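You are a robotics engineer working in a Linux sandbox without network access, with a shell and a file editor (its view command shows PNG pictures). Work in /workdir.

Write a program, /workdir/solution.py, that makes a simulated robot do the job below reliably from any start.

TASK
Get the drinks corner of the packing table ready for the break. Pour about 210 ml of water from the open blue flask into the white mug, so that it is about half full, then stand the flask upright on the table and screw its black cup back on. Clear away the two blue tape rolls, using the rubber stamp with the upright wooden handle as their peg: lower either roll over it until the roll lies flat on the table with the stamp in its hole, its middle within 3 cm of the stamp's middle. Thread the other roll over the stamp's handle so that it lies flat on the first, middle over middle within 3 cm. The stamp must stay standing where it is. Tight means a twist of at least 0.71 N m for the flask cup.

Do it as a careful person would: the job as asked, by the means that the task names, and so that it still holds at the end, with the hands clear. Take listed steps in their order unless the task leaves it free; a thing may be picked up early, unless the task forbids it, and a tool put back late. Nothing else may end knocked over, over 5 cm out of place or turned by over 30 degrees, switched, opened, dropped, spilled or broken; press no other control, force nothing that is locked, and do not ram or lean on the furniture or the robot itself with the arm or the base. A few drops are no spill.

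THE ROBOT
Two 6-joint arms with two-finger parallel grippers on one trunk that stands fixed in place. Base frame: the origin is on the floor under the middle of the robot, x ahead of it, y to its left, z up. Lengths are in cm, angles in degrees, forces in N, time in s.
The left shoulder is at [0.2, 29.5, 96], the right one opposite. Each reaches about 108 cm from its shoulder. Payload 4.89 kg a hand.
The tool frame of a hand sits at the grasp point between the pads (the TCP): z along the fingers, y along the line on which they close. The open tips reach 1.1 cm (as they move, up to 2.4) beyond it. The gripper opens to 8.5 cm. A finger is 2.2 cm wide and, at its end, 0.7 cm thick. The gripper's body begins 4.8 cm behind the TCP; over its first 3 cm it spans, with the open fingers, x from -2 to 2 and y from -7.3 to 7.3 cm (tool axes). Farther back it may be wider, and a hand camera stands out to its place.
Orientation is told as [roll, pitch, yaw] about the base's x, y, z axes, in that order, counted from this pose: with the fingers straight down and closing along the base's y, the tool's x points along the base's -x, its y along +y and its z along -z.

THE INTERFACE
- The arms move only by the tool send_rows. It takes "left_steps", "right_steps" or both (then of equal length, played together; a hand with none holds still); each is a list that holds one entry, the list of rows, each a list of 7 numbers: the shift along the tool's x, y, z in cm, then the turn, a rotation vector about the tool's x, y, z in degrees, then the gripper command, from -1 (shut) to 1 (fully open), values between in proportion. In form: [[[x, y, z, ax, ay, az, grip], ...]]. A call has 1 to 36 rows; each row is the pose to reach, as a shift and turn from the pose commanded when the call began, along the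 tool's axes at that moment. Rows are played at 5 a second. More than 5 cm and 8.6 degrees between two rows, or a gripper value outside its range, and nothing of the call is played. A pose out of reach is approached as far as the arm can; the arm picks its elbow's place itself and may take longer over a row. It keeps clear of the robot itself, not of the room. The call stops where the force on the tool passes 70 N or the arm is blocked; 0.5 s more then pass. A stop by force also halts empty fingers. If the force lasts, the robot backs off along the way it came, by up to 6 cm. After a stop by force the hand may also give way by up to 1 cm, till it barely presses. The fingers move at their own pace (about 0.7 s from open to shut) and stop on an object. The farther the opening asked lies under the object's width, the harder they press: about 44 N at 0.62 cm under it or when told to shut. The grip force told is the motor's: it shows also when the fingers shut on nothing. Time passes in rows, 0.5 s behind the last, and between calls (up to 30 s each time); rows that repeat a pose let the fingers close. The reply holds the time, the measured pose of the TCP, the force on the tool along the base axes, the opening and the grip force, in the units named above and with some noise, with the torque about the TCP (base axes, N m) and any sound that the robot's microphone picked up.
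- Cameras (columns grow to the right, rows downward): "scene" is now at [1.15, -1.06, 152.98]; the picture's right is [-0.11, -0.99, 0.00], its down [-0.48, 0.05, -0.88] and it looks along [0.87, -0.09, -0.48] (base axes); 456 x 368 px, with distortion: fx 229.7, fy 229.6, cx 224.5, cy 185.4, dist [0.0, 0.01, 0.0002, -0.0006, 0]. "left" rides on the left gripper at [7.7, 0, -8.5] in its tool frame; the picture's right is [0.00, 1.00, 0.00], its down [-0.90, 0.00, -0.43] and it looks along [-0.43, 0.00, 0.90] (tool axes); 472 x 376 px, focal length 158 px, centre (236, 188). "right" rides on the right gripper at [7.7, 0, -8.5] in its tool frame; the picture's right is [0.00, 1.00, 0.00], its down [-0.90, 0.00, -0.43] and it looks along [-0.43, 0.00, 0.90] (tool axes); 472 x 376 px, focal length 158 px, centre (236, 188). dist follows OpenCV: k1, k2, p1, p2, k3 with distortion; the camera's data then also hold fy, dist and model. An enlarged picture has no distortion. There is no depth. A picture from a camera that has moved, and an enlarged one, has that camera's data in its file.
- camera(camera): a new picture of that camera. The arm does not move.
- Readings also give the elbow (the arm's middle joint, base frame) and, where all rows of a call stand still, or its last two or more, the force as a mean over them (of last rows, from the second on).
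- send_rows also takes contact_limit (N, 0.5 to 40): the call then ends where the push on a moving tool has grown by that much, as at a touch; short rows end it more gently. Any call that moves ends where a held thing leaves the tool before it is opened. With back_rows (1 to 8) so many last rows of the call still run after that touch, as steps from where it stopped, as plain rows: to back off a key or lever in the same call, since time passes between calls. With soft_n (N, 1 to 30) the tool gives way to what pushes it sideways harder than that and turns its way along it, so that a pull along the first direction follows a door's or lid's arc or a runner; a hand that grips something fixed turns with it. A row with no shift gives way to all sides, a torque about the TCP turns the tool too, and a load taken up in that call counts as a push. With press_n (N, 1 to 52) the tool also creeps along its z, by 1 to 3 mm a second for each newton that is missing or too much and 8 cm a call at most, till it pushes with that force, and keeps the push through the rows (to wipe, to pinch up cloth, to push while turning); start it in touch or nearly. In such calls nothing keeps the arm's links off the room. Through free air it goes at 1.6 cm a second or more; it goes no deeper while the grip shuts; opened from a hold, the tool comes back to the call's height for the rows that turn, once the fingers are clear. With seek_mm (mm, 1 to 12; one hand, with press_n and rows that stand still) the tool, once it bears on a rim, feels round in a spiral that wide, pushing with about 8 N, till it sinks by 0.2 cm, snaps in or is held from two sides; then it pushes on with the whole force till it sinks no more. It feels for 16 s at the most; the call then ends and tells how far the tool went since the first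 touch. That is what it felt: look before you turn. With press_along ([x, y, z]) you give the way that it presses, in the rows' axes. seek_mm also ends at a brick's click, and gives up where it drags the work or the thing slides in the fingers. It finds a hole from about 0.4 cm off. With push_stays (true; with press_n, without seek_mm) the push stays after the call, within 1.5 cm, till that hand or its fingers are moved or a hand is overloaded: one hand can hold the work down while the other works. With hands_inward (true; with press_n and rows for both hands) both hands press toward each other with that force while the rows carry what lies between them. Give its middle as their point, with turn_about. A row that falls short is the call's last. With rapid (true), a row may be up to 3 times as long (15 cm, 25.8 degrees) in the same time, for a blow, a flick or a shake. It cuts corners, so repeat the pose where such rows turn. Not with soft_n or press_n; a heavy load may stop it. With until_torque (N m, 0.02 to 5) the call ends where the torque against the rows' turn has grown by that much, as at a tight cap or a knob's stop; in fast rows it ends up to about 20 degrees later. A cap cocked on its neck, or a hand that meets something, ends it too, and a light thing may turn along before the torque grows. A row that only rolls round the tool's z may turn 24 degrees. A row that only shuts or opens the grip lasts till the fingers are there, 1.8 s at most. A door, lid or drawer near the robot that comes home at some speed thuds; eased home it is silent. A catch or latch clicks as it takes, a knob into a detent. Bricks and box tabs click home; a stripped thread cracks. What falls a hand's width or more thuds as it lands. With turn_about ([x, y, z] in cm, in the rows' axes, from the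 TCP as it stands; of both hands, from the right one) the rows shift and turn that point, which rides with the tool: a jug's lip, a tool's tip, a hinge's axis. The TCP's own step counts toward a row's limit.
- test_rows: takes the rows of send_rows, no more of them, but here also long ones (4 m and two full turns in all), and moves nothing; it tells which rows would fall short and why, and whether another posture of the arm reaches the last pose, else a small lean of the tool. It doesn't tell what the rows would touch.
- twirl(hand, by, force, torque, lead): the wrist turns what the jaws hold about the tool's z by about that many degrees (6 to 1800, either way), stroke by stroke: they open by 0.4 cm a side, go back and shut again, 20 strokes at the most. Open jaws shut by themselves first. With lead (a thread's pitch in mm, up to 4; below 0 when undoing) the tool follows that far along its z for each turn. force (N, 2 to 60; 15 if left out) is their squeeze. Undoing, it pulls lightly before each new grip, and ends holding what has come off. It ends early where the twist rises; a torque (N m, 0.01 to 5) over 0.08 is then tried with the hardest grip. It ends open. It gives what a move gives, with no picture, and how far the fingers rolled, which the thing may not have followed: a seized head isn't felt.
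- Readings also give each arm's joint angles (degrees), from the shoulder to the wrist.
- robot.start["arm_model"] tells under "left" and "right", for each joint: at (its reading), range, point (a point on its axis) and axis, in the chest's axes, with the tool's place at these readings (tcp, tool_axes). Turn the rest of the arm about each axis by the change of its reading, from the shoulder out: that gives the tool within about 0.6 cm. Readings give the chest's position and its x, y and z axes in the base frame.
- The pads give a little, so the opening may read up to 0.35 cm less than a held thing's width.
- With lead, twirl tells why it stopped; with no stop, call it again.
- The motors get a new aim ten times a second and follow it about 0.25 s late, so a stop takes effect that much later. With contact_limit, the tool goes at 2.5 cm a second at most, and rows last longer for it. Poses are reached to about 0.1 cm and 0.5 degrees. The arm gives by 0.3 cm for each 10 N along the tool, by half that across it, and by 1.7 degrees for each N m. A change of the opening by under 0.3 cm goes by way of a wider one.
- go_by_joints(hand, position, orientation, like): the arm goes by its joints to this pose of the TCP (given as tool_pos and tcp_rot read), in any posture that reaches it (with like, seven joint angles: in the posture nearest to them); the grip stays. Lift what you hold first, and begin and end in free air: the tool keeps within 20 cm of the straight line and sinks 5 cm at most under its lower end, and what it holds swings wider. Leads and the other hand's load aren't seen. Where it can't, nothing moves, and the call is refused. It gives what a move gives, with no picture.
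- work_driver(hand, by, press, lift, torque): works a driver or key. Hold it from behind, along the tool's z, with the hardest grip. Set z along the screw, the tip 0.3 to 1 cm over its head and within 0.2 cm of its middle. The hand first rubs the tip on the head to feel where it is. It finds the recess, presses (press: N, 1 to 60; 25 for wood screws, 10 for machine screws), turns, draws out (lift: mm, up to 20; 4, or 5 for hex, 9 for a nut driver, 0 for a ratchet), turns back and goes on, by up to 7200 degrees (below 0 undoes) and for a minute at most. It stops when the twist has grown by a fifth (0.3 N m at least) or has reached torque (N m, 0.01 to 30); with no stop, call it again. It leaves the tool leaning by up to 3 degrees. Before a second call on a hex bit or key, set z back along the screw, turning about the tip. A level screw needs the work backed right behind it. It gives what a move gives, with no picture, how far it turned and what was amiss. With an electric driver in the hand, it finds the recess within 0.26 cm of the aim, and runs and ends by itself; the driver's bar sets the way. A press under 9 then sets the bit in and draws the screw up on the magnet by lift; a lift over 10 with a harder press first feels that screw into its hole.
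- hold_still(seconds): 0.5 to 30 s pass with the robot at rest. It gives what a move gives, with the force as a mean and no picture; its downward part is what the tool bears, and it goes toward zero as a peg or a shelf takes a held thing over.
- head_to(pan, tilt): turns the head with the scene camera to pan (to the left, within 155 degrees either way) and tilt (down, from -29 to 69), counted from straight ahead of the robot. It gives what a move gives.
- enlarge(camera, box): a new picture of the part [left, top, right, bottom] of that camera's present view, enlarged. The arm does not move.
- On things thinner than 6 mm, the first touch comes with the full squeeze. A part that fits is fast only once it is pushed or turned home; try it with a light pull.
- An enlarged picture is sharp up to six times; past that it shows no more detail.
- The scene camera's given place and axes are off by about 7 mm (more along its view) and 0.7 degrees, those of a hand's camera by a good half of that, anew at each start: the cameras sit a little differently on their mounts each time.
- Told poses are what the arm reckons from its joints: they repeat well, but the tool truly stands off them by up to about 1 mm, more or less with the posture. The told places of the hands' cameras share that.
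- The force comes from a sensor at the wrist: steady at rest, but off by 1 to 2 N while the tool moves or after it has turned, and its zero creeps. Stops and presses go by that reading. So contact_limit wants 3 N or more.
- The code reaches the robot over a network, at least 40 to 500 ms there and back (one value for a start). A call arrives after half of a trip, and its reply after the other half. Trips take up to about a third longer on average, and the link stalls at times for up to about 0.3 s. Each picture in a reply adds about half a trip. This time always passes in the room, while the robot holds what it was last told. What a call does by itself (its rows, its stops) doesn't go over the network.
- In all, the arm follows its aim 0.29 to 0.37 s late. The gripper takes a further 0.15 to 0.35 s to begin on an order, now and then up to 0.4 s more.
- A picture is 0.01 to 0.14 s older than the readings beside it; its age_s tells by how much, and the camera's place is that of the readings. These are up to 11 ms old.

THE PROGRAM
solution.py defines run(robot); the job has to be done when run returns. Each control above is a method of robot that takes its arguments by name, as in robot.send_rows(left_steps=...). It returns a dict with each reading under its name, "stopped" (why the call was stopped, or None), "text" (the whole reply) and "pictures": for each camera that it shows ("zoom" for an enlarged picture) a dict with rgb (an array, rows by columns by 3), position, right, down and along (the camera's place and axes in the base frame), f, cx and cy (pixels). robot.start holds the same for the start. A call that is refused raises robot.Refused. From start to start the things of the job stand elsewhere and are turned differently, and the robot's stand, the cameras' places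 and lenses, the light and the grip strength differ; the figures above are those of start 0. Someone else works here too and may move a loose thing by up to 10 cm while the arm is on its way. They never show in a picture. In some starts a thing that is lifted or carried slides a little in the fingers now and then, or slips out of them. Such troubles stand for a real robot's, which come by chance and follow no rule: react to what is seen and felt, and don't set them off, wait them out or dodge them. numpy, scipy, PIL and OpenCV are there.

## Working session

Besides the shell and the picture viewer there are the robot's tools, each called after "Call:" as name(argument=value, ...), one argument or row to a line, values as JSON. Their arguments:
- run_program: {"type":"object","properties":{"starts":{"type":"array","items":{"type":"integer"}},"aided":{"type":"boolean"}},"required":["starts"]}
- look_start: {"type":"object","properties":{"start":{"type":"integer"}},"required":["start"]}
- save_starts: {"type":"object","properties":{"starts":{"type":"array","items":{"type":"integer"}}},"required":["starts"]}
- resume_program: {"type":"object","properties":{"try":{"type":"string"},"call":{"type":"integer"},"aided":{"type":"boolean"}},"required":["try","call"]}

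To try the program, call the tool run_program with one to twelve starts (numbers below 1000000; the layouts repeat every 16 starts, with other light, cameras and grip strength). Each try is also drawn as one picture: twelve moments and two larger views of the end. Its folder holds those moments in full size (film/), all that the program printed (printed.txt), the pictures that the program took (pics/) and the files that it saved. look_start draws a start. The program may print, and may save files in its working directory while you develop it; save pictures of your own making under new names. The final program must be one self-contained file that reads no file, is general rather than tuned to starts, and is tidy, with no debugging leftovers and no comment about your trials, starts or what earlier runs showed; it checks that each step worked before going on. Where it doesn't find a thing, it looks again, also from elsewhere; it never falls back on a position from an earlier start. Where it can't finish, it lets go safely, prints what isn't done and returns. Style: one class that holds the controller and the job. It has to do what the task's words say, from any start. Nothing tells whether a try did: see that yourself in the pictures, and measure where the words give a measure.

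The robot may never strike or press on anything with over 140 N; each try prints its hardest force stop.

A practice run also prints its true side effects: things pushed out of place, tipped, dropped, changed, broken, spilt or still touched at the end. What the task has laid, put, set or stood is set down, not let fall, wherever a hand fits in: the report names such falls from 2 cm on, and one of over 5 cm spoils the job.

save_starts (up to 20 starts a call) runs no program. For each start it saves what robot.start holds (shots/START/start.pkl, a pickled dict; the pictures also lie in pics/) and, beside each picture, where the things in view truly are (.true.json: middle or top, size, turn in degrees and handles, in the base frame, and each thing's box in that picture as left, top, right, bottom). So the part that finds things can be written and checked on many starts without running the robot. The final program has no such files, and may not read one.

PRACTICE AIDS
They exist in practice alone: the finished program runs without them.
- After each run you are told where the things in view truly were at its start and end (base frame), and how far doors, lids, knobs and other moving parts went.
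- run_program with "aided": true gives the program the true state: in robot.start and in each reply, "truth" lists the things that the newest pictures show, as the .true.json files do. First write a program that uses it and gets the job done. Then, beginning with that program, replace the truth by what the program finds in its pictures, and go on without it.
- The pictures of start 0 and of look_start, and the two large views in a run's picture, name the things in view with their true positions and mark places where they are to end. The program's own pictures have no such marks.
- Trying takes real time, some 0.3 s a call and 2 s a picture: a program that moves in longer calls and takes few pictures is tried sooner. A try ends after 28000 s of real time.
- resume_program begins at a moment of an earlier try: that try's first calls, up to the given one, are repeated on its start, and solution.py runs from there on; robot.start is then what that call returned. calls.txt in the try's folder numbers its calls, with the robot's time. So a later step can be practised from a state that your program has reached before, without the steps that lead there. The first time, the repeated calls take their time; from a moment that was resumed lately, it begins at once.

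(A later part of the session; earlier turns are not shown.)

```bash
cd /workdir; cat dev/p2.py dev/p3.py
```

```text
    # ---------------------------------------------------------------- the arms and the room they need

    def tool(self, hand):
        pose = frame(self.state[hand + "_tool_pos"])
        turn = Rotation.from_euler("xyz", self.state[hand + "_tcp_rot"], degrees=True)
        pose[:3, :3] = turn.as_matrix() @ np.diag([-1.0, 1.0, -1.0])
        return pose

    def home(self, hand):
        """A resting pose out of the head's view of the table."""
        return hand_pose(self.base[hand] + (29, 8 * np.sign(self.base[hand][1]), 34), 0)

    def arm_balls(self, hand, poses):
        """Which tool poses the arm reaches with room to spare, and balls (x, y, z, radius) covering it in each."""
        base, inward = self.base[hand], -np.sign(self.base[hand][1])
        tool_x, tool_z = poses[:, :3, 0], poses[:, :3, 2]
        wrist = poses[:, :3, 3] - TOOL_LENGTH * tool_z - base
        radius = np.maximum(norm(wrist[:, :2], axis=1), WRIST_INSET)
        azimuth = np.arctan2(wrist[:, 1], wrist[:, 0]) - inward * np.arcsin(WRIST_INSET / radius)
        ahead = np.c_[np.cos(azimuth), np.sin(azimuth), np.zeros(len(poses))]
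        side = np.cross(UP, ahead)
        link = np.cross(tool_z, side)
        link /= norm(link, axis=1, keepdims=True) + 1e-9
        knee = wrist - WRIST_LINK * link
        end = knee - inward * WRIST_INSET * side
        span = norm(end, axis=1)
        rise = np.arctan2(end[:, 2], (end * ahead).sum(1))
        rise += np.arccos(np.clip((UPPER_ARM ** 2 + span ** 2 - FOREARM ** 2) / (2 * UPPER_ARM * span), -1, 1))
        elbow = UPPER_ARM * (np.cos(rise)[:, None] * ahead + np.sin(rise)[:, None] * UP)
        wrist_bend = np.degrees(np.arccos(np.clip(inward * (tool_z * side).sum(1), -1, 1)))
        reached = ((span < UPPER_ARM + FOREARM - 1.2) & ((end * ahead).sum(1) > 8) & (span > 20)
                   & (wrist_bend > WRIST_RANGE[0]) & (wrist_bend < WRIST_RANGE[1])
                   & ((tool_x * link).sum(1) < np.cos(np.radians(10))) & ((link * ahead).sum(1) > -0.2))
        camera = wrist + 14.4 * tool_z + 8.3 * tool_x
        joints = [(camera, 2.2), (wrist - 5 * link, 4.4), (knee - 1.5 * link, 5.4),
                  (elbow + inward * 7 * side, 6.5), (elbow + inward * 14 * side, 7.5)]
        joints += [(knee + share * (end - knee), 4.8) for share in (0.35, 0.7, 1.05)]
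        joints += [(end + share * (elbow - end), 4.6 + 1.8 * share) for share in np.linspace(0.14, 1, 7)]
        return reached, np.stack([np.c_[base + at, np.full(len(poses), r)] for at, r in joints], axis=1)

    @staticmethod
    def hand_balls(opening, load):
        """Balls covering the gripper and its load, in the tool frame."""
        half = opening / 2
        tip = np.sqrt(5.75 ** 2 - (half - 0.57) ** 2) - 3.3
        balls = [(0, 0, z, 4.4) for z in (-10, -13.5, -17, -21)]
        balls += [(0, 0, -25.5, 5.4), (5.5, 0, -10, 1.5)]
        for side in (-1, 1):
            balls += [(0, side * (half + 0.2), tip - 1.0, 1.1), (0, side * (half + 0.5), tip - 2.8, 1.3),
                      (0, side * (half + 1.6), tip - 4.8, 1.8), (0, side * (half / 2 + 3.6), -5.4, 1.8),
                      (0, side * 5.2, -7.8, 1.9)]
        if load:
            cover = {"flask": [(0, 0, z, 4.0) for z in (3, 6.5, 10, 13.5, 17)] + [(0, 0, 23, 3.1)],
                     "cup": [(0, 0, 3.3, 4.3)],
                     "roll": [(*at, 1.6) for at in lathe((1.25, 4.3), count=10)]}[kind_of(load.name)]
            balls += [(*carried(load.pose, ball[:3]), ball[3]) for ball in cover]
        return np.array(balls)

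    def body(self, hand, poses, opening=None, load=None):
        """Which poses can be taken, and the balls of arm, hand and load in each; grip and load default to now."""
        poses = np.asarray(poses)
        reached, arm = self.arm_balls(hand, poses)
        over_table = arm[..., 0] + arm[..., 3] > self.front - 2
        reached &= ~(over_table & (arm[..., 2] - arm[..., 3] < self.table + 1.5)).any(1)
        local = self.hand_balls(opening or self.state[hand + "_opening"], load or self.held.get(hand))
        balls = np.tile(local, (len(poses), 1, 1))
        balls[..., :3] = np.einsum("nij,mj->nmi", poses[:, :3, :3], local[:, :3]) + poses[:, None, :3, 3]
        return reached, np.concatenate([arm, balls], axis=1)

    def other_arm(self, hand):
        other = HANDS[hand == "left"]
        return self.body(other, [self.tool(other)])[1][0]

    @staticmethod
    def gap_to_block(balls, beside, top):
        above = balls[..., 2] - top
        outside = np.hypot(np.maximum(beside, 0), np.maximum(above, 0))
        return outside + np.minimum(np.maximum(beside, above), 0) - balls[..., 3]

    def gap_to_thing(self, balls, name, pose):
        radius, height = SIZE[kind_of(name)]
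        middle = carried(pose, UP * height / 2)
        return self.gap_to_block(balls, norm(balls[..., :2] - middle[:2], axis=-1) - radius, middle[2] + height / 2)

    def gap_to_things(self, balls, ignore=()):
        skipped = set(ignore) | {load.name for load in self.held.values()}
        gaps = [self.gap_to_thing(balls, name, pose) for name, pose in self.things.items() if name not in skipped]
        return np.min(gaps + [np.full(balls.shape[:-1], 99.0)], axis=0)

    def gap_to_room(self, balls):
        """The gap to the side wall, the tall things along the back of the table and the clutter on it."""
        back = max([self.front + FREE_DEPTH] + [pose[0, 3] + 8 for pose in self.things.values()])
        behind = np.maximum(back - balls[..., 0], self.table + 14 - balls[..., 2])
        wall = min(-SIDE_ROOM, self.right_end - WALL_GAP)
        gap = np.minimum(behind, balls[..., 1] - wall) - balls[..., 3]
        if self.clutter is None:
            return gap
        cells = [balls[..., 0] - AREA_X[0], balls[..., 1] - AREA_Y[0]]
        beside = ndimage.map_coordinates(self.clutter, cells, order=1, mode="nearest")
        return np.minimum(gap, self.gap_to_block(balls, beside, self.table + CLUTTER_HEIGHT))

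    @staticmethod
    def gap_to_balls(balls, others):
        at, to = balls[..., :3], others[:, :3]
        squares = (at ** 2).sum(-1)[..., None] + (to ** 2).sum(-1) - 2 * at @ to.T
        return (np.sqrt(np.abs(squares)) - others[:, 3]).min(-1) - balls[..., 3]

    def clearance(self, hand, poses, ignore=(), others=None, **grip):
        """The least gap round the arm in each pose; far below zero for a pose out of reach."""
        reached, balls = self.body(hand, poses, **grip)
        gap = np.minimum(self.gap_to_things(balls, ignore), self.gap_to_room(balls))
        if others is not None:
            gap = np.minimum(gap, self.gap_to_balls(balls, others) - 1)
        return np.where(reached, gap.min(1), -99.0)

    @staticmethod
    def sight_lines(eye, points):
        """Balls of no size strung from each point toward the eye."""
        share = np.linspace(0, 1, 40)[:, None] ** 2
        along = points[..., None, :] + share * (eye - points)[..., None, :]
        return np.concatenate([along, np.zeros_like(along[..., :1])], axis=-1)

    # ---------------------------------------------------------------- moving

    @staticmethod
    def line(start, goal, step=4.0, swing=7.5):
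        """Rows from start to goal that set off and arrive gently."""
        shift, turn = goal[:3, 3] - start[:3, 3], turn_of(inv(start) @ goal)
        length = max(norm(shift) / step, norm(turn) / swing)
        pace = np.r_[0.25, 0.6, np.ones(int(np.ceil(length - 1.7))), 0.6, 0.25] if length > 0.7 else np.ones(2)
        return [frame(shift * share) @ start @ frame(turn=turn * share) for share in np.cumsum(pace) / pace.sum()]

    def play(self, hand, poses, **options):
        """Takes the tool through the poses; returns why it stopped early, or None."""
        grip = 2 * self.opening[hand] / OPEN - 1
        for first in range(0, len(poses), 36):
            steps = inv(self.tool(hand)) @ np.array(poses[first:first + 36])
            rows = [np.r_[step[:3, 3], turn_of(step), grip].tolist() for step in steps]
            self.state = self.robot.send_rows(**{hand + "_steps": [rows]}, **options)
            if self.state["stopped"]:
                return self.state["stopped"]
        return None

    def move(self, hand, goal, step=2.0, **options):
        return self.play(hand, self.line(self.tool(hand), goal, step, 5.0), **options)

    def set_grip(self, hand, opening):
        """Opens or shuts the fingers and returns the width that they come to."""
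        self.opening[hand] = opening
        self.play(hand, [self.tool(hand)] * 3)
        return self.state[hand + "_opening"]

    def waypoints(self, hand, start, goal, load):
        """Poses that a way may lead through: raised, drawn back, and with a load also off to the sides."""
        halfway = frame((goal[:3, 3] - start[:3, 3]) / 2) @ start @ frame(turn=turn_of(inv(start) @ goal) / 2)
        poses = [] if load else [self.home(hand)]
        for pose in (start, halfway, goal):
            outward = bearing(pose[:3, 3] - self.base[hand])
            shifts = [UP * rise - back * heading(outward) for rise, back in product((0, 7, 14, 24, 34), (0, 10, 24))]
            if not load:
                lookout = self.base[hand] + 52 * heading(outward) + 34 * UP
                poses += [hand_pose(lookout, outward, 15, roll) for roll in (-90, 0, 90)]
            elif pose is not start:
                shifts += [14 * heading(azimuth) + UP * (level - pose[2, 3])
                           for azimuth, level in product(range(0, 360, 45), (start[2, 3], goal[2, 3]))]
            poses += [frame(shift) @ pose for shift in shifts if pose[2, 3] + shift[2] < self.table + 62]
        return poses

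    def hazard(self, start, goal, load):
        """The extra cost of carrying a load along a line: it is best kept low and over bare table."""
        feet = np.linspace((start @ load.pose)[:3, 3], (goal @ load.pose)[:3, 3], 12)
        below = np.array([(x, y, self.table, SIZE[kind_of(load.name)][0] + 2) for x, y, _ in feet])
        gap = np.min([self.gap_to_things(below, [load.name]), self.gap_to_room(below),
                      below[:, 0] - below[:, 3] - self.front, below[:, 1] - below[:, 3] - self.right_end], axis=0)
        return norm(feet[-1] - feet[0]) * np.mean(3 * (gap < 0) + 0.15 * (feet[:, 2] - self.table))

    def route(self, hand, start, goal, load=None, margin=3.0):
        """Rows along the cheapest way that keeps the margin from everything, except near its ends; or None."""
        nodes = [start, goal] + self.waypoints(hand, start, goal, load)
        room = partial(self.clearance, hand, ignore=[load and load.name], others=self.other_arm(hand), load=load)
        ends = room([start, goal])

        def free(one, other):
            poses = np.array(self.line(nodes[one], nodes[other], 2.0, 5.0))
            from_ends = norm(poses[:, None, :3, 3] - np.array([start[:3, 3], goal[:3, 3]]), axis=2)
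            eased = np.where(ends > -50, ends - 0.4 + 0.15 * from_ends, np.where(from_ends < 4, ends, margin))
            return (room(poses) >= np.minimum(eased.min(1), margin)).all()

        def effort(one, other):
            return apart(nodes[one], nodes[other]) + 12 * norm(nodes[one][:3, :3] - nodes[other][:3, :3])

        queue, seen = [(0.0, 0.0, [0])], set()
        while queue:
            _, cost, chain = heapq.heappop(queue)
            last = chain[-1]
            if last in seen or (len(chain) > 1 and not free(*chain[-2:])):
                continue
            if last == 1:
                step = 3.0 if load else 4.2
                return [pose for a, b in zip(chain, chain[1:]) for pose in self.line(nodes[a], nodes[b], step)]
            seen.add(last)
            for node in set(range(len(nodes))) - seen:
                so_far = cost + 5 + effort(last, node) + (self.hazard(nodes[last], nodes[node], load) if load else 0)
                heapq.heappush(queue, (so_far + effort(node, 1), so_far, chain + [node]))
        return None

    def travel(self, hand, goal):
        start, load = self.tool(hand), self.held.get(hand)
        if apart(start, goal) < 0.5 and norm(turn_of(inv(start) @ goal)) < 2:
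            return
        rows = self.route(hand, start, goal, load) or self.route(hand, start, goal, load, margin=1.0)
        if rows is None:
            raise RuntimeError(f"the {hand} arm finds no clear way")
        stopped = self.play(hand, rows)
        if stopped or apart(self.tool(hand), goal) > 2:
            raise RuntimeError(f"the {hand} arm did not get through ({stopped or 'it fell short'})")

    def park(self, hand):
        self.travel(hand, self.home(hand))

    def rest(self, seconds=0.5):
        self.state = self.robot.hold_still(seconds=seconds)

    # ---------------------------------------------------------------- pictures and outlines

    @staticmethod
    def as_view(camera, picture):
        """A picture with its camera's data and a map of how strongly each pixel shows each colour."""
        told = frame(picture["position"])
        told[:3, :3] = np.c_[picture["right"], picture["down"], picture["along"]]
        rgb = cv2.GaussianBlur(picture["rgb"].astype(np.float32), (0, 0), 0.9)
        blue = 2 * (rgb[..., 2] - rgb[..., 0]) / (rgb.sum(2) + 30)
        maps = {"blue": np.maximum(blue, 0), "wood": np.maximum(-blue, 0), "black": -0.6 * np.log(rgb.max(2) + 10),
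                "navy": -np.log(rgb[..., 0] + rgb[..., 1] + 20)}
        return SimpleNamespace(camera=camera, told=told, f=picture["f"], rgb=rgb, maps=maps, tiles=None,
                               size=np.array(rgb.shape[1::-1]), centre=np.array([picture["cx"], picture["cy"]]) - 0.5)

    def picture(self, camera):
        return self.as_view(camera, self.robot.camera(camera=camera)["pictures"][camera])

    def close_up(self, view, point, radius):
        """A new, enlarged picture of the ball round a point; None where that is out of view."""
        pixel, depth = self.project(view, point)
        if depth < 3 or not self.within(view, pixel):
            return None
        slant = norm(point - self.eye(view)[:3, 3]) / depth
        half = view.size * np.clip(radius * slant * view.f / depth / view.size[1], 1 / 12, 1 / 2)
        middle = np.clip(pixel, half, view.size - half)
        box = np.round(np.r_[middle - half, middle + half]).astype(int).tolist()
        return self.as_view(view.camera, self.robot.enlarge(camera=view.camera, box=box)["pictures"]["zoom"])

    def eye(self, view):
        return view.told @ self.mount[view.camera]

    def project(self, view, points):
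        local = carried(inv(self.eye(view)), points)
        return local[..., :2] / np.maximum(local[..., 2:], 0.5) * view.f + view.centre, local[..., 2]

    @staticmethod
    def within(view, pixels):
        return ((pixels > 2) & (pixels < view.size - 3)).all(-1)

    @staticmethod
    def sample(image, pixels):
        return ndimage.map_coordinates(image, [pixels[..., 1], pixels[..., 0]], order=1, mode="nearest")

    def outline(self, view, kind, pose):
        """Points of a thing (in its own frame) along its outline, their outward normals in the picture and sorts."""
        eye = carried(inv(pose), self.eye(view)[:3, 3])
        edge_on = kind == "roll" and abs(eye[2] - ROLL_HEIGHT) < 0.2 * norm(eye)
        parts = []
        for cloud, sort in LOOKS[kind][1][:1 if edge_on else None]:
            cloud = carried(CUP_RESTS[self.cup_rest], cloud) if kind == "cup" else cloud
            pixels, depth = self.project(view, carried(pose, cloud))
            hull = cv2.convexHull(pixels.astype(np.float32), returnPoints=False)[:, 0]
            hull = np.r_[hull, hull[0]]
            parts.append((cloud[hull], pixels[hull].astype(np.float32), np.maximum(depth[hull], 0.5), sort))
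        spacing = sum(cv2.arcLength(part[1], False) for part in parts) / 140
        found = []
        for cloud, pixels, depth, sort in parts:
            sides = np.diff(pixels, axis=0)
            lengths = norm(sides, axis=1) + 1e-6
            run = np.r_[0, np.cumsum(lengths)]
            at = np.interp(np.arange(0, run[-1] - 1e-3, spacing + 1e-3), run, np.arange(len(run)))
            index, share = at.astype(int), (at % 1)[:, None]
            near, far = (1 - share) / depth[index, None], share / depth[index + 1, None]
            points = (near * cloud[index] + far * cloud[index + 1]) / (near + far)
            normals = sides[index, ::-1] * (1, -1) / lengths[index, None]
            covers = [part[1] for part in parts if part[1] is not pixels and part[3] == sort == SOLID]
            bare = [all(cv2.pointPolygonTest(cover, pixel.tolist(), True) < -2 for cover in covers)
                    for pixel in pixels[index] + share * sides[index]]
            found.append(np.c_[points, normals, np.full(len(points), sort)][np.array(bare, bool)])
        found = np.vstack(found)
        if edge_on:  # The top face shines at a grazing angle, so that its rim cannot be told.
            found = found[found[:, 2] < ROLL_HEIGHT - 0.01]
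        if kind == "flask" and "cup" in self.settled:
            found = found[found[:, 2] < CUP_SEAT - 1]
        if kind == "stamp" and self.rolls_round(pose) == set(ROLLS):
            found = found[found[:, 2] > 2 * ROLL_HEIGHT]
        return found[:, :3], found[:, 3:5], found[:, 5]

    def contrast(self, view, kind, pixels, across, sorts):
        """How well the picture shows the thing's edge at the pixels, probing one step across to either side."""
        image = view.maps[LOOKS[kind][0]]
        inner, outer = self.sample(image, pixels - across), self.sample(image, pixels + across)
        if np.all(sorts == LINE):
            return 1.5 * (self.sample(image, pixels) - np.maximum(inner, outer))
        return (inner - outer) * sorts

    def edges(self, view, kind, pose, reach):
        """The edges within reach of the outline: its points, and the planes through the camera they should lie in."""
        points, normals, sorts = self.outline(view, kind, pose)
        pixels, depth = self.project(view, carried(pose, points))
        shown = self.within(view, pixels) & (depth > 2)
        per_cm = normals * (view.f / np.maximum(depth, 2))[:, None]
        span = np.maximum(reach, 3 / norm(per_cm, axis=1))
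        offsets = np.linspace(-1, 1, 61)
        trial = pixels[:, None] + offsets[:, None] * (per_cm * span[:, None])[:, None]
        across = 1.5 * normals + (0.3 if kind == "mug" else reach / 30) * per_cm
        strength = self.contrast(view, kind, trial, across[:, None], sorts[:, None])
        strength = ndimage.gaussian_filter1d(strength, 2.5 / reach if kind == "mug" else 1, axis=1)
        best = strength.argmax(1)
        good = shown & (strength.max(1) > 0.13) & (abs(offsets[best]) < 1)
        hits = (trial[np.arange(len(best)), best] - view.centre) / view.f
        planes = np.c_[normals, -(normals * hits).sum(1)]
        planes /= norm(planes, axis=1, keepdims=True)
        return points[good], planes[good], max(shown.sum(), 0.5 * len(points), 1)

    @staticmethod
    def robust_step(slopes, misses, spread, scale, so_far=0.0):
        """The change that best removes the misses, heedless of outliers and within the spread allowed."""
        stiffness = (0.1 / np.asarray(spread)) ** 2
        change = np.zeros(slopes.shape[1])
        for width in (3 * scale, 2 * scale, scale, scale, scale):
            weighted = slopes.T / (1 + ((misses + slopes @ change) / width) ** 2) ** 2
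            change = -np.linalg.solve(weighted @ slopes + np.diag(stiffness), weighted @ misses + stiffness * so_far)
        return change

    def yaws(self, kind):
        """The turns on the table in which a kind of thing is tried; one will do for a round thing."""
        if kind == "cup" and self.cup_rest == ON_SIDE:
            return range(0, 360, 30)
        return (0, 60, 120) if kind == "stamp" else (0,)

    def fit(self, view, kind, guess, spread, reach=1.2):
        """Fits a thing's outline to a picture. The support is the share of the outline that the picture bears out."""
        change = np.zeros(6)
        pose = guess
        for span in (reach, 0.7 * reach, 0.5, 0.3, 0.2):
            points, planes, expected = self.edges(view, kind, pose, span)
            local = inv(self.eye(view)) @ pose
            normals = planes @ local[:3, :3]
            slopes = np.c_[normals, np.radians(np.cross(points, normals)) * (1, 1, len(self.yaws(kind)) > 1)]
            misses = (planes * carried(local, points)).sum(1)
            step = self.robust_step(slopes, misses, spread, span / 2.5, change)
            change += step
            pose = pose @ frame(step[:3], step[3:])
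        close = abs(misses + slopes @ step) < max(0.1, norm(local[:3, 3]) / view.f)
        return SimpleNamespace(pose=pose, support=close.sum() / expected, view=view,
                               points=points[close], planes=planes[close])

    def search(self, view, kind, guesses, spread):
        """Fits of a kind of thing to its likeliest places within 5 cm of the guesses, the best first."""
        step = 0.35 if kind == "mug" else 0.7
        shifts = np.array(list(product(np.arange(-4.9, 5, step), np.arange(-4.9, 5, step), [0])))
        peaks = []
        for guess in guesses:
            pixel, depth = self.project(view, carried(guess, UP * SIZE[kind][1] / 2))
            if depth < 4 or (abs(pixel - view.size / 2) > view.size / 2 + 5 * view.f / depth).any():
                continue
            points, normals, sorts = (column[::3] for column in self.outline(view, kind, guess))
            pixels, _ = self.project(view, carried(guess, points) + shifts[:, None])
            strength = self.contrast(view, kind, pixels, normals * 0.55 * view.f / depth, sorts)
            score = (np.clip(strength, -0.2, 0.5) * self.within(view, pixels)).mean(1)
            peaks.append((score.max(), frame(shifts[score.argmax()]) @ guess))
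        peaks = sorted(peaks, key=lambda peak: -peak[0])[:6]
        fits = [self.fit(view, kind, pose @ frame(turn=UP * yaw), spread, 0.9) for score, pose in peaks
                if score > 0.08 for yaw in self.yaws(kind)]
        return sorted(fits, key=lambda found: -found.support)
```

```bash
cd /workdir; cat dev/p4.py
```

```text
    # ---------------------------------------------------------------- finding the things

    def tiles(self, wide):
        """Pictures that together show the table in fair detail."""
        if wide.tiles is None:
            middles = [np.array([74.0, y, self.table + 8]) for y in (-33, 0, 33)]
            wide.tiles = [view for view in (self.close_up(wide, middle, 24) for middle in middles) if view]
            wide.tiles += [wide] * (wide.camera in HANDS)
        return wide.tiles

    def is_own_place(self, name, pose):
        """False where the pose is that of the other roll."""
        return all(apart(pose, self.things[other]) > 2.2 for other in self.things
                   if other != name and kind_of(other) == kind_of(name))

    def confirm(self, name, wide, guess, spread=STANDING, least=0.55):
        """A close look for a thing near a guess; returns the fit, or None."""
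        kind = kind_of(name)
        radius, height = SIZE[kind]
        view = self.close_up(wide, carried(guess, UP * height / 2), max(radius, height / 2) + 2.5)
        for found in self.search(view, kind, [guess], spread) if view else []:
            if found.support >= least and self.is_own_place(name, found.pose):
                return found
        return None

    def discover(self, name, wide, spread=STANDING):
        """Searches the whole table for a thing; returns the fit, or None."""
        places = product(np.arange(AREA_X[0] + 5, AREA_X[1], 9), np.arange(AREA_Y[0] + 5, AREA_Y[1], 9))
        guesses = [frame((x, y, self.table)) for x, y in places]
        fits = [found for view in self.tiles(wide) for found in self.search(view, kind_of(name), guesses, spread)]
        tried = [self.things[other] for other in self.things if other != name and kind_of(other) == kind_of(name)]
        for found in sorted(fits, key=lambda found: -found.support):
            if found.support > 0.4 and len(tried) < 4 and all(apart(found.pose, pose) > 6 for pose in tried):
                tried.append(found.pose)
                found = self.confirm(name, wide, self.upright(found.pose), spread, least=0.66)
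                if found:
                    return found
        return None

    def locate(self, name, wide):
        """Looks for a thing in its last place, then all over the table. A lost cup may also have toppled."""
        fits = {}
        for rest in (UPRIGHT, ON_SIDE, UPSIDE_DOWN) if name == "cup" and name in self.unseen else [self.cup_rest]:
            self.cup_rest = rest
            fits[rest] = name in self.things and self.confirm(name, wide, self.things[name]) or self.discover(name, wide)
            if fits[rest] and fits[rest].support > 0.92:
                break
        self.cup_rest = max(fits, key=lambda rest: fits[rest].support if fits[rest] else 0)
        return fits[self.cup_rest]

    def upright(self, pose):
        """The same place and turn, standing on the table."""
        return frame((*pose[:2, 3], self.table), UP * bearing(pose[:, 0]))

    def rolls_round(self, stamp):
        """The rolls that have a stamp of this pose in their hole."""
        return {name for name in ROLLS if name in self.things and apart(self.upright(self.things[name]), stamp) < 3}

    def hidden_share(self, name, wide):
        """How much of a thing the arms and the other things hide from a camera."""
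        pose = self.things[name]
        points = carried(pose, self.outline(wide, kind_of(name), pose)[0][::4])
        lines = self.sight_lines(self.eye(wide)[:3, 3], points)
        gap = self.gap_to_things(lines, ignore=[name])
        for hand in HANDS:
            gap = np.minimum(gap, self.gap_to_balls(lines, self.other_arm(hand)))
        return (gap.min(1) < 0).mean()

    def loose(self):
        """The things that are neither held nor in their final place."""
        busy = self.settled | {load.name for load in self.held.values()}
        return [name for name in THINGS if name not in busy]

    def missing(self):
        return [name for name in self.loose() if name in self.unseen]

    def note(self, name, pose):
        self.things[name] = pose
        self.unseen.discard(name)

    def is_seated(self, name, camera):
        """Whether a camera sees the thing lying level in the seat that it was bound for."""
        found = self.confirm(name, self.picture(camera), self.seats[name], leeway_of(name), least=0.45)
        return bool(found) and apart(found.pose, self.seats[name]) < 1.8 and lean_of(found.pose) < 5

    def settle(self, name):
        """Books a thing as being in its seat; the cup counts as part of the flask from then on."""
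        self.settled.add(name)
        self.things[name] = self.seats[name]
        if name == "cup":
            del self.things[name]

    def review(self):
        """The head looks whether any loose thing has been moved. The last place of a lost one is still kept clear."""
        wide = self.picture("scene")
        for name in self.loose():
            found = self.locate(name, wide)
            if found and (name in self.unseen or apart(found.pose, self.things[name]) > MOVED):
                self.note(name, found.pose)
            elif not found and name in self.things and self.hidden_share(name, wide) < 0.1:
                self.unseen.add(name)

    def lookouts(self, hand):
        """Takes a hand to three places over the table, turned differently in each, and yields its pictures."""
        outward = bearing(np.array([72.0, 0.0, 0.0]) - self.base[hand])
        side = np.sign(self.base[hand][1])
        for swing, reach, lowest, tilt, roll in ((20, 68, 22, 15, 75), (0, 62, 34, 20, 0), (-16, 68, 22, 15, -75)):
            above = self.base[hand] * (1, 1, 0) + reach * heading(outward + side * swing) + self.table * UP
            for height in range(lowest if "flask" in self.things else 34, 40, 4):
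                pose = hand_pose(above + height * UP, outward + side * swing, tilt, side * roll)
                if self.clearance(hand, [pose], others=self.other_arm(hand))[0] > 4:
                    self.travel(hand, pose)
                    self.rest()
                    yield self.picture(hand)
                    break

    def find(self, *names):
        """Makes sure of where the things are, with the hands' cameras for those that the head does not see."""
        for name in self.missing():
            if name in self.seats and self.is_seated(name, "scene"):
                self.settle(name)
        self.review()
        for hand in HANDS:
            for wide in self.lookouts(hand) if self.missing() else []:
                for name in self.missing():
                    found = self.locate(name, wide)
                    if found:
                        self.note(name, found.pose)
                if not self.missing():
                    break
            self.park(hand)
        for name in names:
            if name in self.missing():
                raise RuntimeError(f"the {kind_of(name)} is nowhere to be seen standing on the table")

    def survey(self):
        """Finds the things with all cameras, learns from that how the cameras sit, and maps the table."""
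        self.state = self.robot.head_to(pan=0, tilt=38)
        self.rest()
        sightings = []

        def note_all(wide):
            for name in THINGS:
                found = (self.confirm(name, wide, self.things[name], UNCALIBRATED, least=0.66)
                         if name in self.things else self.discover(name, wide, UNCALIBRATED))
                if found:
                    self.note(name, self.upright(found.pose))
                    sightings.append((name, found))

        overview = self.picture("scene")
        note_all(overview)
        self.find_front(overview)
        for hand in HANDS:
            for wide in self.lookouts(hand):
                note_all(wide)
            self.park(hand)
        self.calibrate(sightings)
        self.find()
        overview = self.picture("scene")
        self.find_front(overview)
        self.map_clutter(overview)

    def calibrate(self, sightings):
        """Adjusts the cameras' mounts, the things' places and the table's height until all sightings agree."""
        cameras = list(self.mount)
        if any(sum(found.view.camera == camera for _, found in sightings) < 3 for camera in cameras):
            raise RuntimeError("too few things were seen to calibrate the cameras")
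        spread = np.r_[np.full(6 * len(cameras), 0.15), np.full(2 * len(THINGS), 9.0), 0.05]
        change = np.zeros(len(spread))
        for scale in (1.5, 0.6, 0.3, 0.2):
            all_slopes, all_misses = [], []
            for name, found in sightings:
                eye = self.eye(found.view)
                pose = frame(self.things[name][:3, 3], UP * bearing(found.pose[:, 0]))
                local = carried(inv(eye) @ pose, found.points)
                normals = found.planes @ eye[:3, :3].T
                mount, place = 6 * cameras.index(found.view.camera), 6 * len(cameras) + 2 * THINGS.index(name)
                slopes = np.zeros((len(local), len(spread)))
                slopes[:, mount:mount + 6] = -np.c_[found.planes, np.radians(np.cross(local, found.planes))]
                slopes[:, [place, place + 1, -1]] = normals
                all_slopes.append(slopes)
                all_misses.append((found.planes * local).sum(1))
            step = self.robust_step(np.vstack(all_slopes), np.concatenate(all_misses), spread, scale, change)
            change += step
            self.table += step[-1]
            for camera, (shift, turn) in zip(cameras, step[:6 * len(cameras)].reshape(-1, 2, 3)):
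                self.mount[camera] = self.mount[camera] @ frame(shift, turn)
            for name, shift in zip(THINGS, step[6 * len(cameras):-1].reshape(-1, 2)):
                if name in self.things:
                    self.things[name] = self.upright(frame((*shift, 0)) @ self.things[name])

    def table_colours(self, overview, xs, ys):
        """A grid of points on the table's plane and the colours that the head sees there."""
        points = np.stack(np.broadcast_arrays(xs[:, None], ys, self.table), axis=-1)
        colours = np.zeros(points.shape)
        for view in self.tiles(overview):
            pixels, _ = self.project(view, points)
            shown = self.within(view, pixels)
            colours[shown] = np.stack([self.sample(view.rgb[..., k], pixels[shown]) for k in range(3)], axis=-1)
        return points, colours

    def find_front(self, overview):
        """Finds the table's front edge, the last long and sharp one before the things, and its right end."""
        xs = np.arange(AREA_X[0] - 2, min([pose[0, 3] for pose in self.things.values()] + [72.0]), 0.25)
        ys = np.arange(AREA_Y[0], 30.0)
        brightness = np.log(self.table_colours(overview, xs, ys)[1].sum(2) + 30)
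        jumps = ndimage.maximum_filter1d(abs(brightness[4:] - brightness[:-4]), 3, axis=0)
        typical = np.median(jumps[:, ys > -30], axis=1)
        row = np.flatnonzero(typical >= min(0.12, typical.max()))[-1]
        along = ndimage.median_filter(jumps[max(row - 8, 0):row + 3].max(0), 3)
        self.front = xs[row]
        self.right_end = ys[(along < 0.08) & (ys < 0)].max(initial=ys[0])

    def map_clutter(self, overview):
        """Maps the distance to whatever colourful stands on the table and is none of the job's things."""
        points, colours = self.table_colours(overview, np.arange(*AREA_X), np.arange(*AREA_Y))
        colourful = np.ptp(colours, axis=2) > 0.53 * (colours.max(2) + 15)
        lines = self.sight_lines(self.eye(overview)[:3, 3], points[colourful])
        colourful[colourful] = self.gap_to_things(lines).min(1) > 1.5
        patches, _ = ndimage.label(ndimage.binary_closing(colourful, np.ones((3, 3))))
        large = patches[ndimage.binary_erosion(patches > 0, np.ones((7, 7)))]
        if large.size:
            self.clutter = ndimage.distance_transform_edt(~np.isin(patches, large)) - 0.5

    def water_in_mug(self, view, mug):
        """The millilitres that the tinted water's edge on the mug's far wall stands for; None if there is no edge."""
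        eye = carried(inv(mug), self.eye(view)[:3, 3])
        heights = np.arange(MUG_FLOOR + 0.2, 7.2, 0.04)
        wall = np.array([heading(bearing(-eye) + angle) for angle in range(-80, 81, 2)]) * MUG_BORE
        points = wall[:, None] + heights[:, None] * UP
        at_rim = points + (eye - points) * ((7.9 - heights) / (eye[2] - heights))[:, None]
        pixels, _ = self.project(view, carried(mug, points))
        red, green, blue = (np.log(self.sample(view.rgb[..., k], pixels) + 10) for k in range(3))
        shown = (norm(at_rim[..., :2], axis=2) < MUG_BORE - 0.15) & self.within(view, pixels)
        shown &= ~ndimage.binary_dilation(blue - green > 0.3, np.ones((3, 9)))
        tint = ndimage.uniform_filter(green - red - 0.5 * (blue - green) - 0.15 * green, (3, 5))
        jumps = np.clip(tint[:, :-6] - tint[:, 6:], -0.1, 0.1)
        usable = ndimage.minimum_filter1d(shown, 11, axis=1)[:, 3:-3]
        strength = (jumps * usable).sum(0) / np.maximum(usable.sum(0), 20)
        if strength.max() < 0.022:
            return None
        peak = np.maximum(strength - 0.8 * strength.max(), 0) * (abs(np.arange(len(strength)) - strength.argmax()) < 6)
        return np.pi * MUG_BORE ** 2 * (np.average(heights[3:-3], weights=peak) - MUG_FLOOR)
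```

```bash
cd /workdir; cat dev/p5.py
```

```text
    # ---------------------------------------------------------------- choosing grips and places

    def room_along(self, hand, poses, offsets, **options):
        """For each pose, the least clearance over its copies shifted by the offsets."""
        shifted = np.repeat(np.array(poses)[:, None], len(offsets), axis=1)
        shifted[..., :3, 3] += np.array(offsets)
        return self.clearance(hand, shifted.reshape(-1, 4, 4), **options).reshape(len(poses), -1).min(1)

    @staticmethod
    def drawn_back(grip, distance):
        """A side grip's pose, this far before the flask."""
        return frame(-distance * heading(bearing(grip[:, 2]))) @ grip

    def side_stages(self, grip):
        return [self.drawn_back(grip, distance) for distance in (10, 7.5, 5, 2.5, 0, 0)]

    @staticmethod
    def top_stages(grip):
        return [frame(rise * UP) @ grip for rise in (9, 4, 0)]

    def flask_grip(self, hand, foot, heights=(FLASK_GRIP,), ignore=("flask",), others=None):
        """The roomiest grip round the body of the flask standing at foot, as (room, tool pose)."""
        outward = bearing(foot - self.base[hand])
        choices = list(product(range(-60, 61, 12), heights))
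        grips = [hand_pose(foot + height * UP, outward + swing, SIDE_TILT) for swing, height in choices]
        ways = [self.drawn_back(grip, distance) for grip in grips for distance in (0, 2.5, 5, 10)]
        room = self.clearance(hand, ways, ignore, others, opening=OPEN).reshape(len(grips), -1).min(1)
        best = np.argmax(np.minimum(room, 3.5) - [0.01 * abs(swing) + 0.3 * height for swing, height in choices])
        return room[best], grips[best]

    def top_grip(self, hand, foot, rise, **options):
        """The roomiest grip from above on the cup at foot, with a way in from rise above it, as (room, tool pose)."""
        outward = bearing(foot - self.base[hand])
        swings = np.arange(-90, 91, 30)
        grips = [hand_pose(foot + CUP_GRIP * UP, outward + swing) for swing in swings]
        room = self.room_along(hand, grips, [0 * UP, rise * UP], opening=OPEN, **options)
        best = np.argmax(np.minimum(room, 4.0) - 0.005 * abs(swings))
        return room[best], grips[best]

    def roll_plans(self, name, level):
        """Ways to take a roll by its wall and lay it round the stamp, the best first.

        The hand leans along the wall, so that its knuckles pass beside the stamp's knob, and the inner finger
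        comes to lie along the stamp's long side.
        """
        roll, stamp = self.things[name], self.things["stamp"]
        plans = []
        for hand, side in product(HANDS, (-1, 1)):
            grip = hand_pose((-0.8, 4.5 * side, 3.2), 0, ROLL_TILT)
            load = SimpleNamespace(name=name, pose=inv(grip))
            outward = bearing(roll[:3, 3] - self.base[hand])
            swings, skews = np.arange(-72, 73, 8), np.tile(np.arange(-24, 25, 8), 2)
            yaws = skews + np.repeat([0, 180], len(skews) // 2)
            picks = [frame(roll[:3, 3], UP * (outward + swing)) @ grip for swing in swings]
            seats = [stamp @ frame(turn=UP * yaw) @ frame((-0.2, 0.25 * side, ROLL_HEIGHT * level)) for yaw in yaws]
            lays = [seat @ grip for seat in seats]
            passed = ["stamp", "cup", name] + [other for other in ROLLS if level]
            pick_room = self.room_along(hand, picks, np.outer((0, 4, 9), UP), ignore=["cup", name],
                                        opening=ROLL_OPENING)
            lay_room = self.room_along(hand, lays, np.outer((0, 5, ROLL_HOVER - ROLL_HEIGHT * level), UP),
                                       ignore=passed, opening=ROLL_RELEASE, load=load)
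            room = np.minimum(pick_room[:, None], lay_room)
            merit = np.minimum(room, 3.5) - 0.008 * abs(swings)[:, None] - 0.03 * abs(skews)
            pick, lay = np.unravel_index(merit.argmax(), merit.shape)
            if room[pick, lay] >= LEAST_ROOM:
                plans.append(SimpleNamespace(name=name, hand=hand, load=load, grip=picks[pick], seat=seats[lay],
                                             lay=lays[lay], room=room[pick, lay], merit=merit[pick, lay]))
        return sorted(plans, key=lambda plan: -plan.merit)

    def has_ways(self, plan, hover):
        """Whether the hand gets to a plan's grip, and with its load from there to this high above where it lays it."""
        return (self.route(plan.hand, self.tool(plan.hand), self.top_stages(plan.grip)[0])
                and self.route(plan.hand, frame(LIFT * UP) @ plan.grip, frame(hover * UP) @ plan.lay, plan.load))

    def roll_plan(self, level):
        """The best plan with clear ways for the next roll, or None. The roll nearer to the stamp goes first."""
        for name in sorted(set(ROLLS) - self.settled, key=lambda name: apart(self.things[name], self.things["stamp"])):
            for plan in self.roll_plans(name, level):
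                if self.has_ways(plan, ROLL_HOVER - ROLL_HEIGHT * level):
                    return plan
        return None

    def righting_plan(self):
        """A slanted grip on the toppled cup and a place for it once it is a quarter turn nearer upright; or None."""
        turn = CUP_RESTS[self.cup_rest] @ inv(CUP_RESTS[self.cup_rest - 1])
        places = [self.things["cup"] @ frame(turn=UP * yaw) for yaw in range(0, 360, 15)]
        plans = []
        for hand, tilt, roll in product(HANDS, (33, 45, 57), (0, 180)):
            grip = hand_pose(3.4 * UP, 180, tilt, roll) @ frame(-0.7 * UP)
            picks = [place @ grip for place in places[:1 if self.cup_rest == ON_SIDE else None]]
            lays = [place @ inv(turn) @ grip for place in places]
            pick_room, lay_room = (self.room_along(hand, poses, np.outer((0, 4, 11), UP), ignore=["cup"], opening=OPEN)
                                   for poses in (picks, lays))
            for pick, lay in np.argwhere(np.minimum(pick_room[:, None], lay_room) >= LEAST_ROOM):
                merit = min(pick_room[pick], lay_room[lay], 3) - 0.01 * norm(turn_of(inv(picks[pick]) @ lays[lay]))
                plans.append(SimpleNamespace(hand=hand, place=places[pick], grip=picks[pick], seat=places[lay],
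                                             lay=lays[lay], turn=turn, merit=merit,
                                             load=SimpleNamespace(name="cup", pose=inv(grip) @ turn)))
        plans.sort(key=lambda plan: -plan.merit)
        return next((plan for plan in plans[:12] if self.has_ways(plan, LIFT)), None)

    def closing_plan(self):
        """Which hand turns the cup and which one holds the flask, their grips and their least room; or None."""
        foot, plans = self.things["flask"][:3, 3], []
        for turner, holder in (HANDS[::-1], HANDS):
            plan = SimpleNamespace(turner=turner, holder=holder)
            plan.room, plan.turn = self.top_grip(turner, foot + CUP_SEAT * UP, CUP_HOVER, ignore=["flask", "cup"])
            if plan.room > 0 and "cup" in self.things:
                room, plan.pick = self.top_grip(turner, self.things["cup"][:3, 3], 9, ignore=["cup"])
                plan.room = min(plan.room, room)
            if plan.room > 0:
                room, plan.hold = self.flask_grip(holder, foot, (FLASK_GRIP, FLASK_GRIP + 3), ["flask", "cup"],
                                                  others=self.body(turner, [plan.turn], OPEN)[1][0])
                plan.room = min(plan.room, room)
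            if plan.room >= LEAST_ROOM:
                plans.append(plan)
        return max(plans, key=lambda plan: min(plan.room, 3.0), default=None)

    def room_to_close(self, spot):
        """The least room for closing the flask, should it come to stand a little off this spot."""
        plans = []
        for azimuth in range(0, 360, 90):
            self.things["flask"] = frame(0.8 * heading(azimuth)) @ spot
            plans.append(self.closing_plan())
        return min(plan.room if plan else 0.0 for plan in plans)

    def flask_spot(self, hand):
        """A place for the held flask where it can be closed and is out of the rolls' way."""
        load = self.held.pop(hand)
        waiting = [name for name in ROLLS if {name, "stamp"} <= set(self.things) and name not in self.settled]
        self.things.pop("flask", None)
        sweeps = [[(plan.room, self.body(plan.hand, [plan.grip, plan.lay])[1])
                   for plan in self.roll_plans(name, 1)] for name in waiting]
        ys = [pose[1, 3] for pose in self.things.values()] + [self.right_end + 10]
        spots = []
        for x, y in product(self.front + np.arange(7, 32, 3.5), np.arange(min(ys), max(ys), 3.5)):
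            spot = frame((x, y, self.table))
            ball = np.array([[x, y, self.table, SIZE["flask"][0]]])
            free = min(self.gap_to_things(ball)[0], self.gap_to_room(ball)[0])
            aside = min([max(min(3 * room, self.gap_to_thing(balls, "flask", spot).min()) for room, balls in plans)
                         for plans in sweeps if plans] + [10.0])
            from_edges = min(x - self.front, 12) + min(y - self.right_end, 20)
            merit = min(aside, 10) + 3 * min(aside, 2) + 0.6 * min(free, 9) + 0.2 * from_edges
            if free > 2.5:
                spots.append((merit - 0.06 * apart(spot, self.tool(hand)), spot))
        options = []
        for merit, spot in sorted(spots, key=lambda entry: -entry[0]):
            room, grip = self.flask_grip(hand, spot[:3, 3])
            if room > 0.5 and "cup" in self.things:
                room = min(room, self.room_to_close(spot))
            if room > 0.5:
                options.append((merit + 3 * min(room, 3), spot @ frame(turn=UP * bearing(grip[:, 2]))))
            if len(options) == 12:
                break
        self.held[hand], self.things["flask"] = load, load.origin
        return max(options, key=lambda option: option[0])[1] if options else self.spare_spot(hand)

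    def spare_spot(self, hand):
        """A free place for the held thing, at or near the one that it came from."""
        load = self.held[hand]
        shifts = np.array(list(product(range(-9, 10, 3), range(-9, 10, 3), [0])))
        shifts = shifts[(shifts[:, 0] >= 0) | (shifts[:, 0] + load.origin[0, 3] > self.front + 8)]
        room = self.clearance(hand, [self.holding_at(hand, frame(shift) @ load.origin) for shift in shifts])
        return frame(shifts[np.argmax(np.minimum(room, LEAST_ROOM) - 0.05 * norm(shifts, axis=1))]) @ load.origin

    def pouring_pose(self, way, tilt):
        """The right tool's pose with the flask tilted toward the mug; from 60 degrees on, its lip is over the mug."""
        angle = np.radians(tilt)
        foot_drop = FLASK_HEIGHT * np.cos(angle) + (SIZE["flask"][0] - LIP_RADIUS) * np.sin(angle)
        height = max(SIZE["mug"][1] + 2.6, foot_drop + np.interp(tilt, (0, 30, 60), (10, 9, 4.5)))
        lip = np.array([-np.interp(tilt, (0, 60), (13, 0.5)), 0, height])
        spin = way.side * (90 - way.spin * np.sin(np.radians(min(1.25 * tilt, 90))))
        flask = (frame(self.things["mug"][:3, 3], UP * way.azimuth) @ frame(lip, (0, tilt, 0))
                 @ frame((-LIP_RADIUS, 0, -FLASK_HEIGHT), UP * spin))
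        return flask @ inv(self.held["right"].pose)

    def pouring_way(self):
        """The direction of pouring that leaves most room round the arm and lets the head see into the mug."""
        mug, eye = self.things["mug"][:3, 3], self.eye(self.picture("scene"))[:3, 3]
        wall = np.array([mug + MUG_BORE * heading(bearing(mug - eye) + angle) + 4.5 * UP for angle in (-50, 0, 50)])
        ways = []
        for side, spin, azimuth in product((-1, 1), (12, 22, 32, 45), range(-170, -10, 8)):
            way = SimpleNamespace(side=side, spin=spin, azimuth=side * azimuth, tilt=0.0)
            poses = [self.pouring_pose(way, tilt) for tilt in (0, 25, 45, 60, 70, 78, 94, 87)]
            room = self.clearance("right", poses, ignore=["mug"]).min()
            if room > 0.6:
                sight = self.gap_to_balls(self.sight_lines(eye, wall), self.body("right", poses[-1:])[1][0]).min()
                ways.append((min(room, 6.0) + 1.5 * min(sight, 2.0) - 0.04 * spin - 0.005 * abs(azimuth + 90), way))
        if not ways:
            raise RuntimeError("there is no room to pour")
        return max(ways, key=lambda entry: entry[0])[1]
```

```bash
cd /workdir; cat dev/p6.py
```

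```text
    # ---------------------------------------------------------------- handling the things

    def check_place(self, name, *cameras):
        """Refines a thing's place with the first camera that sees it; it must not have been moved."""
        known, wides, found = self.things[name], [], None
        for camera in cameras:
            if not found:
                wides.append(self.picture(camera))
                found = self.confirm(name, wides[-1], known, least=0.4)
        for wide in wides:
            found = found or self.discover(name, wide)
        if not found:
            self.unseen.add(name)
            raise RuntimeError(f"the {kind_of(name)} is not to be seen in its place")
        self.note(name, self.upright(found.pose))
        if apart(found.pose, known) > MOVED:
            raise RuntimeError(f"the {kind_of(name)} is no longer where it was")

    def reach_for(self, hand, name, stages, opening):
        """Takes the open hand through the stages to a thing, with a look before each move, and grips it."""
        planned = self.things[name][:3, 3]
        self.opening[hand] = opening
        self.travel(hand, stages[0])
        for stage in stages[1:]:
            self.check_place(name, hand, "scene")
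            self.way_out[hand] = stages[0][:3, 3] - stage[:3, 3]
            correction = frame(self.things[name][:3, 3] - planned)
            touched = self.move(hand, correction @ stage, contact_limit=6)
            if touched and apart(self.tool(hand), correction @ stages[-1]) > 0.6:
                raise RuntimeError(f"the hand touched something on its way to the {kind_of(name)}")
        if abs(self.set_grip(hand, 0) - GRIP_WIDTH[kind_of(name)]) > 0.6:
            self.set_grip(hand, opening)
            raise RuntimeError(f"the fingers missed the {kind_of(name)}")

    def take(self, hand, name, stages, opening):
        """Grips a thing, lifts it and makes sure that it has come along."""
        place = self.things[name]
        pose = inv(stages[-1]) @ (place if name == "cup" else frame(place[:3, 3], UP * bearing(-stages[-1][:, 0])))
        self.reach_for(hand, name, stages, opening)
        self.held[hand] = SimpleNamespace(name=name, pose=pose, origin=self.tool(hand) @ pose, opening=opening,
                                          sure=True)
        self.move(hand, frame(LIFT * UP) @ self.tool(hand), step=1.2)
        try:
            self.check_load(hand)
        except RuntimeError:
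            self.let_go(hand)
            raise

    def has_lost_load(self, hand):
        return self.state[hand + "_opening"] < 1.0

    def check_load(self, hand, tolerance=0.3):
        """Looks how the held thing sits in the fingers; True if it has slid by more than the tolerance."""
        load = self.held[hand]
        kind, wide = kind_of(load.name), self.picture(hand)
        expected = self.tool(hand) @ load.pose
        view = kind != "flask" and self.close_up(wide, carried(expected, UP * SIZE[kind][1] / 2), 7) or wide
        fits = [self.fit(view, kind, expected, leeway_of(kind), reach) for reach in (0.25, 0.6, 1.2, 2.4)]
        found = max(fits, key=lambda found: len(found.points) - 10 * min(apart(found.pose, expected), 1))
        foot_shown = kind != "flask" or (found.points[:, 2] < 1.31).sum() > 3
        if self.has_lost_load(hand) or found.support < 0.35 or not foot_shown:
            load.sure = False
            raise RuntimeError(f"the {kind} has slipped")
        ends = [0 * UP, SIZE[kind][1] * UP]
        slid = norm(carried(found.pose, ends) - carried(expected, ends), axis=1).max() > tolerance
        if slid:
            load.pose = inv(self.tool(hand)) @ found.pose
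        return slid

    def holding_at(self, hand, pose, rise=0.0):
        """The tool pose that brings the held thing this high above a pose."""
        return frame(rise * UP) @ pose @ inv(self.held[hand].pose)

    def lower_onto(self, hand, seat):
        """Lowers the held thing toward its seat until it is twice felt to bear; returns how high above that is."""
        touched = all(self.move(hand, self.holding_at(hand, seat, -1.5), step=0.25, contact_limit=4) for _ in range(2))
        if not touched or self.has_lost_load(hand):
            raise RuntimeError(f"the {kind_of(self.held[hand].name)} found nothing to bear on")
        return (self.tool(hand) @ self.held[hand].pose)[2, 3] - seat[2, 3]

    def release(self, hand, opening):
        """Opens the fingers and takes the hand clear of what it held."""
        load, tool = self.held.pop(hand), self.tool(hand)
        self.things[load.name] = self.upright(tool @ load.pose)
        self.unseen.add(load.name)
        self.way_out[hand] = -10 * heading(bearing(tool[:, 2])) if load.name == "flask" else 11 * UP
        self.set_grip(hand, opening)
        self.withdraw(hand)

    def withdraw(self, hand):
        self.move(hand, frame(self.way_out.pop(hand)) @ self.tool(hand), step=1.5)

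    def let_go(self, hand):
        """Lowers what is still in the fingers straight down until it bears, and releases it."""
        load = self.held[hand]
        if not self.has_lost_load(hand):
            self.lower_onto(hand, self.upright(self.tool(hand) @ load.pose))
        self.release(hand, load.opening)

    def set_down(self, hand):
        """Sets the held thing down on a free part of the table, from higher up if it may hang low in the fingers."""
        load = self.held[hand]
        self.review()
        spot = self.flask_spot(hand) if load.name == "flask" and self.poured else self.spare_spot(hand)
        rise = 3.0 if load.sure else max(7.0, SIZE[kind_of(load.name)][1] - FLASK_GRIP)
        self.travel(hand, self.holding_at(hand, spot, rise))
        if load.sure and self.check_load(hand):
            self.move(hand, self.holding_at(hand, spot, rise))
        if self.lower_onto(hand, spot) > rise - 1:
            load.sure = False
            raise RuntimeError(f"the {kind_of(load.name)} touched something above the table")
        self.release(hand, load.opening)
        self.check_place(load.name, hand, "scene")

    def clear_hands(self):
        """Sets down what is held and draws both arms back, the upper one first."""
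        for hand in sorted(HANDS, key=lambda hand: -self.tool(hand)[2, 3]):
            if hand in self.held and self.has_lost_load(hand):
                self.let_go(hand)
            elif hand in self.way_out and hand not in self.held:
                self.set_grip(hand, self.opening[hand] or OPEN)
                self.withdraw(hand)
        for hand in sorted(HANDS, key=lambda hand: (hand in self.held, self.tool(hand)[2, 3])):
            if hand in self.held:
                self.set_down(hand)
            self.park(hand)

    def take_flask(self, *hands):
        """Takes the flask with the first of the hands that has room to."""
        for hand in hands:
            room, grip = self.flask_grip(hand, self.things["flask"][:3, 3])
            if room >= LEAST_ROOM:
                return self.take(hand, "flask", self.side_stages(grip), OPEN)
        raise RuntimeError("there is no room to grip the flask")

    def with_room(self, planner):
        """The planner's plan. If it has none, the flask is first stood in a better place."""
        plan = planner()
        if not plan:
            self.take_flask("right", "left")
            self.clear_hands()
            plan = planner()
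        if not plan:
            raise RuntimeError("the arms have too little room")
        return plan

    def check_seated(self, name, hand):
        """Makes sure, with the hand's camera or else the head, that a thing lies level in its seat."""
        seen = self.is_seated(name, hand)
        self.clear_hands()
        if not (seen or self.is_seated(name, "scene")):
            raise RuntimeError(f"the {kind_of(name)} is not seen to sit right")

    # ---------------------------------------------------------------- the water

    def tilt_flask(self, way, goal):
        count = int(abs(goal - way.tilt) / 3.5) + 1
        shares = np.sin(np.linspace(0, np.pi / 2, count + 1)[1:]) ** 2
        poses = [self.pouring_pose(way, way.tilt + share * (goal - way.tilt)) for share in shares]
        stopped = self.play("right", self.line(self.tool("right"), poses[0])[:-1] + poses)
        way.tilt = lean_of(self.tool("right") @ self.held["right"].pose) if stopped else goal
        if stopped:
            raise RuntimeError(f"the flask could not be tilted ({stopped})")

    def mug_view(self):
        """The head's close look at the mug, which must still stand where the water is aimed."""
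        mug = self.things["mug"]
        found = self.fit(self.close_up(self.picture("scene"), carried(mug, 6 * UP), 6), "mug", mug, STANDING, 0.8)
        if found.support < 0.3 or apart(found.pose, mug) > 0.8:
            raise RuntimeError("the mug is no longer where it was")
        return found

    def fill_mug(self, way):
        """Tilts on little by little while the head watches the water rise; the weight lost is a second measure."""
        self.rest(3.0)
        unpoured = self.state["right_mean force"][2] - self.water / ML_PER_NEWTON
        goal = WATER_ML - AFTERFLOW_ML
        while self.water < goal - 6:
            if way.tilt > 100:
                raise RuntimeError("the flask has run dry")
            self.tilt_flask(way, way.tilt + (2.0 if way.tilt < 82 else np.clip((goal - self.water) / 55, 0.15, 1)))
            self.rest(3.0)
            mug = self.mug_view()
            weighed = ML_PER_NEWTON * (self.state["right_mean force"][2] - unpoured)
            self.water = self.water_in_mug(mug.view, mug.pose) or max(self.water, weighed - 50)
            self.check_load("right", 1.0)

    def pour(self):
        if self.poured:
            return
        self.find("flask", "mug")
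        self.take_flask("right")
        way = self.pouring_way()
        self.travel("right", self.pouring_pose(way, 0))
        self.check_load("right")
        self.check_place("mug", "scene")
        try:
            for tilt in (55, 74):
                self.tilt_flask(way, tilt)
                self.check_load("right", 0.6)
                self.mug_view()
            self.fill_mug(way)
            self.poured = True
        finally:
            if not self.has_lost_load("right"):
                self.tilt_flask(way, 0)
        mug = self.mug_view()
        self.water = self.water_in_mug(mug.view, mug.pose) or self.water
```

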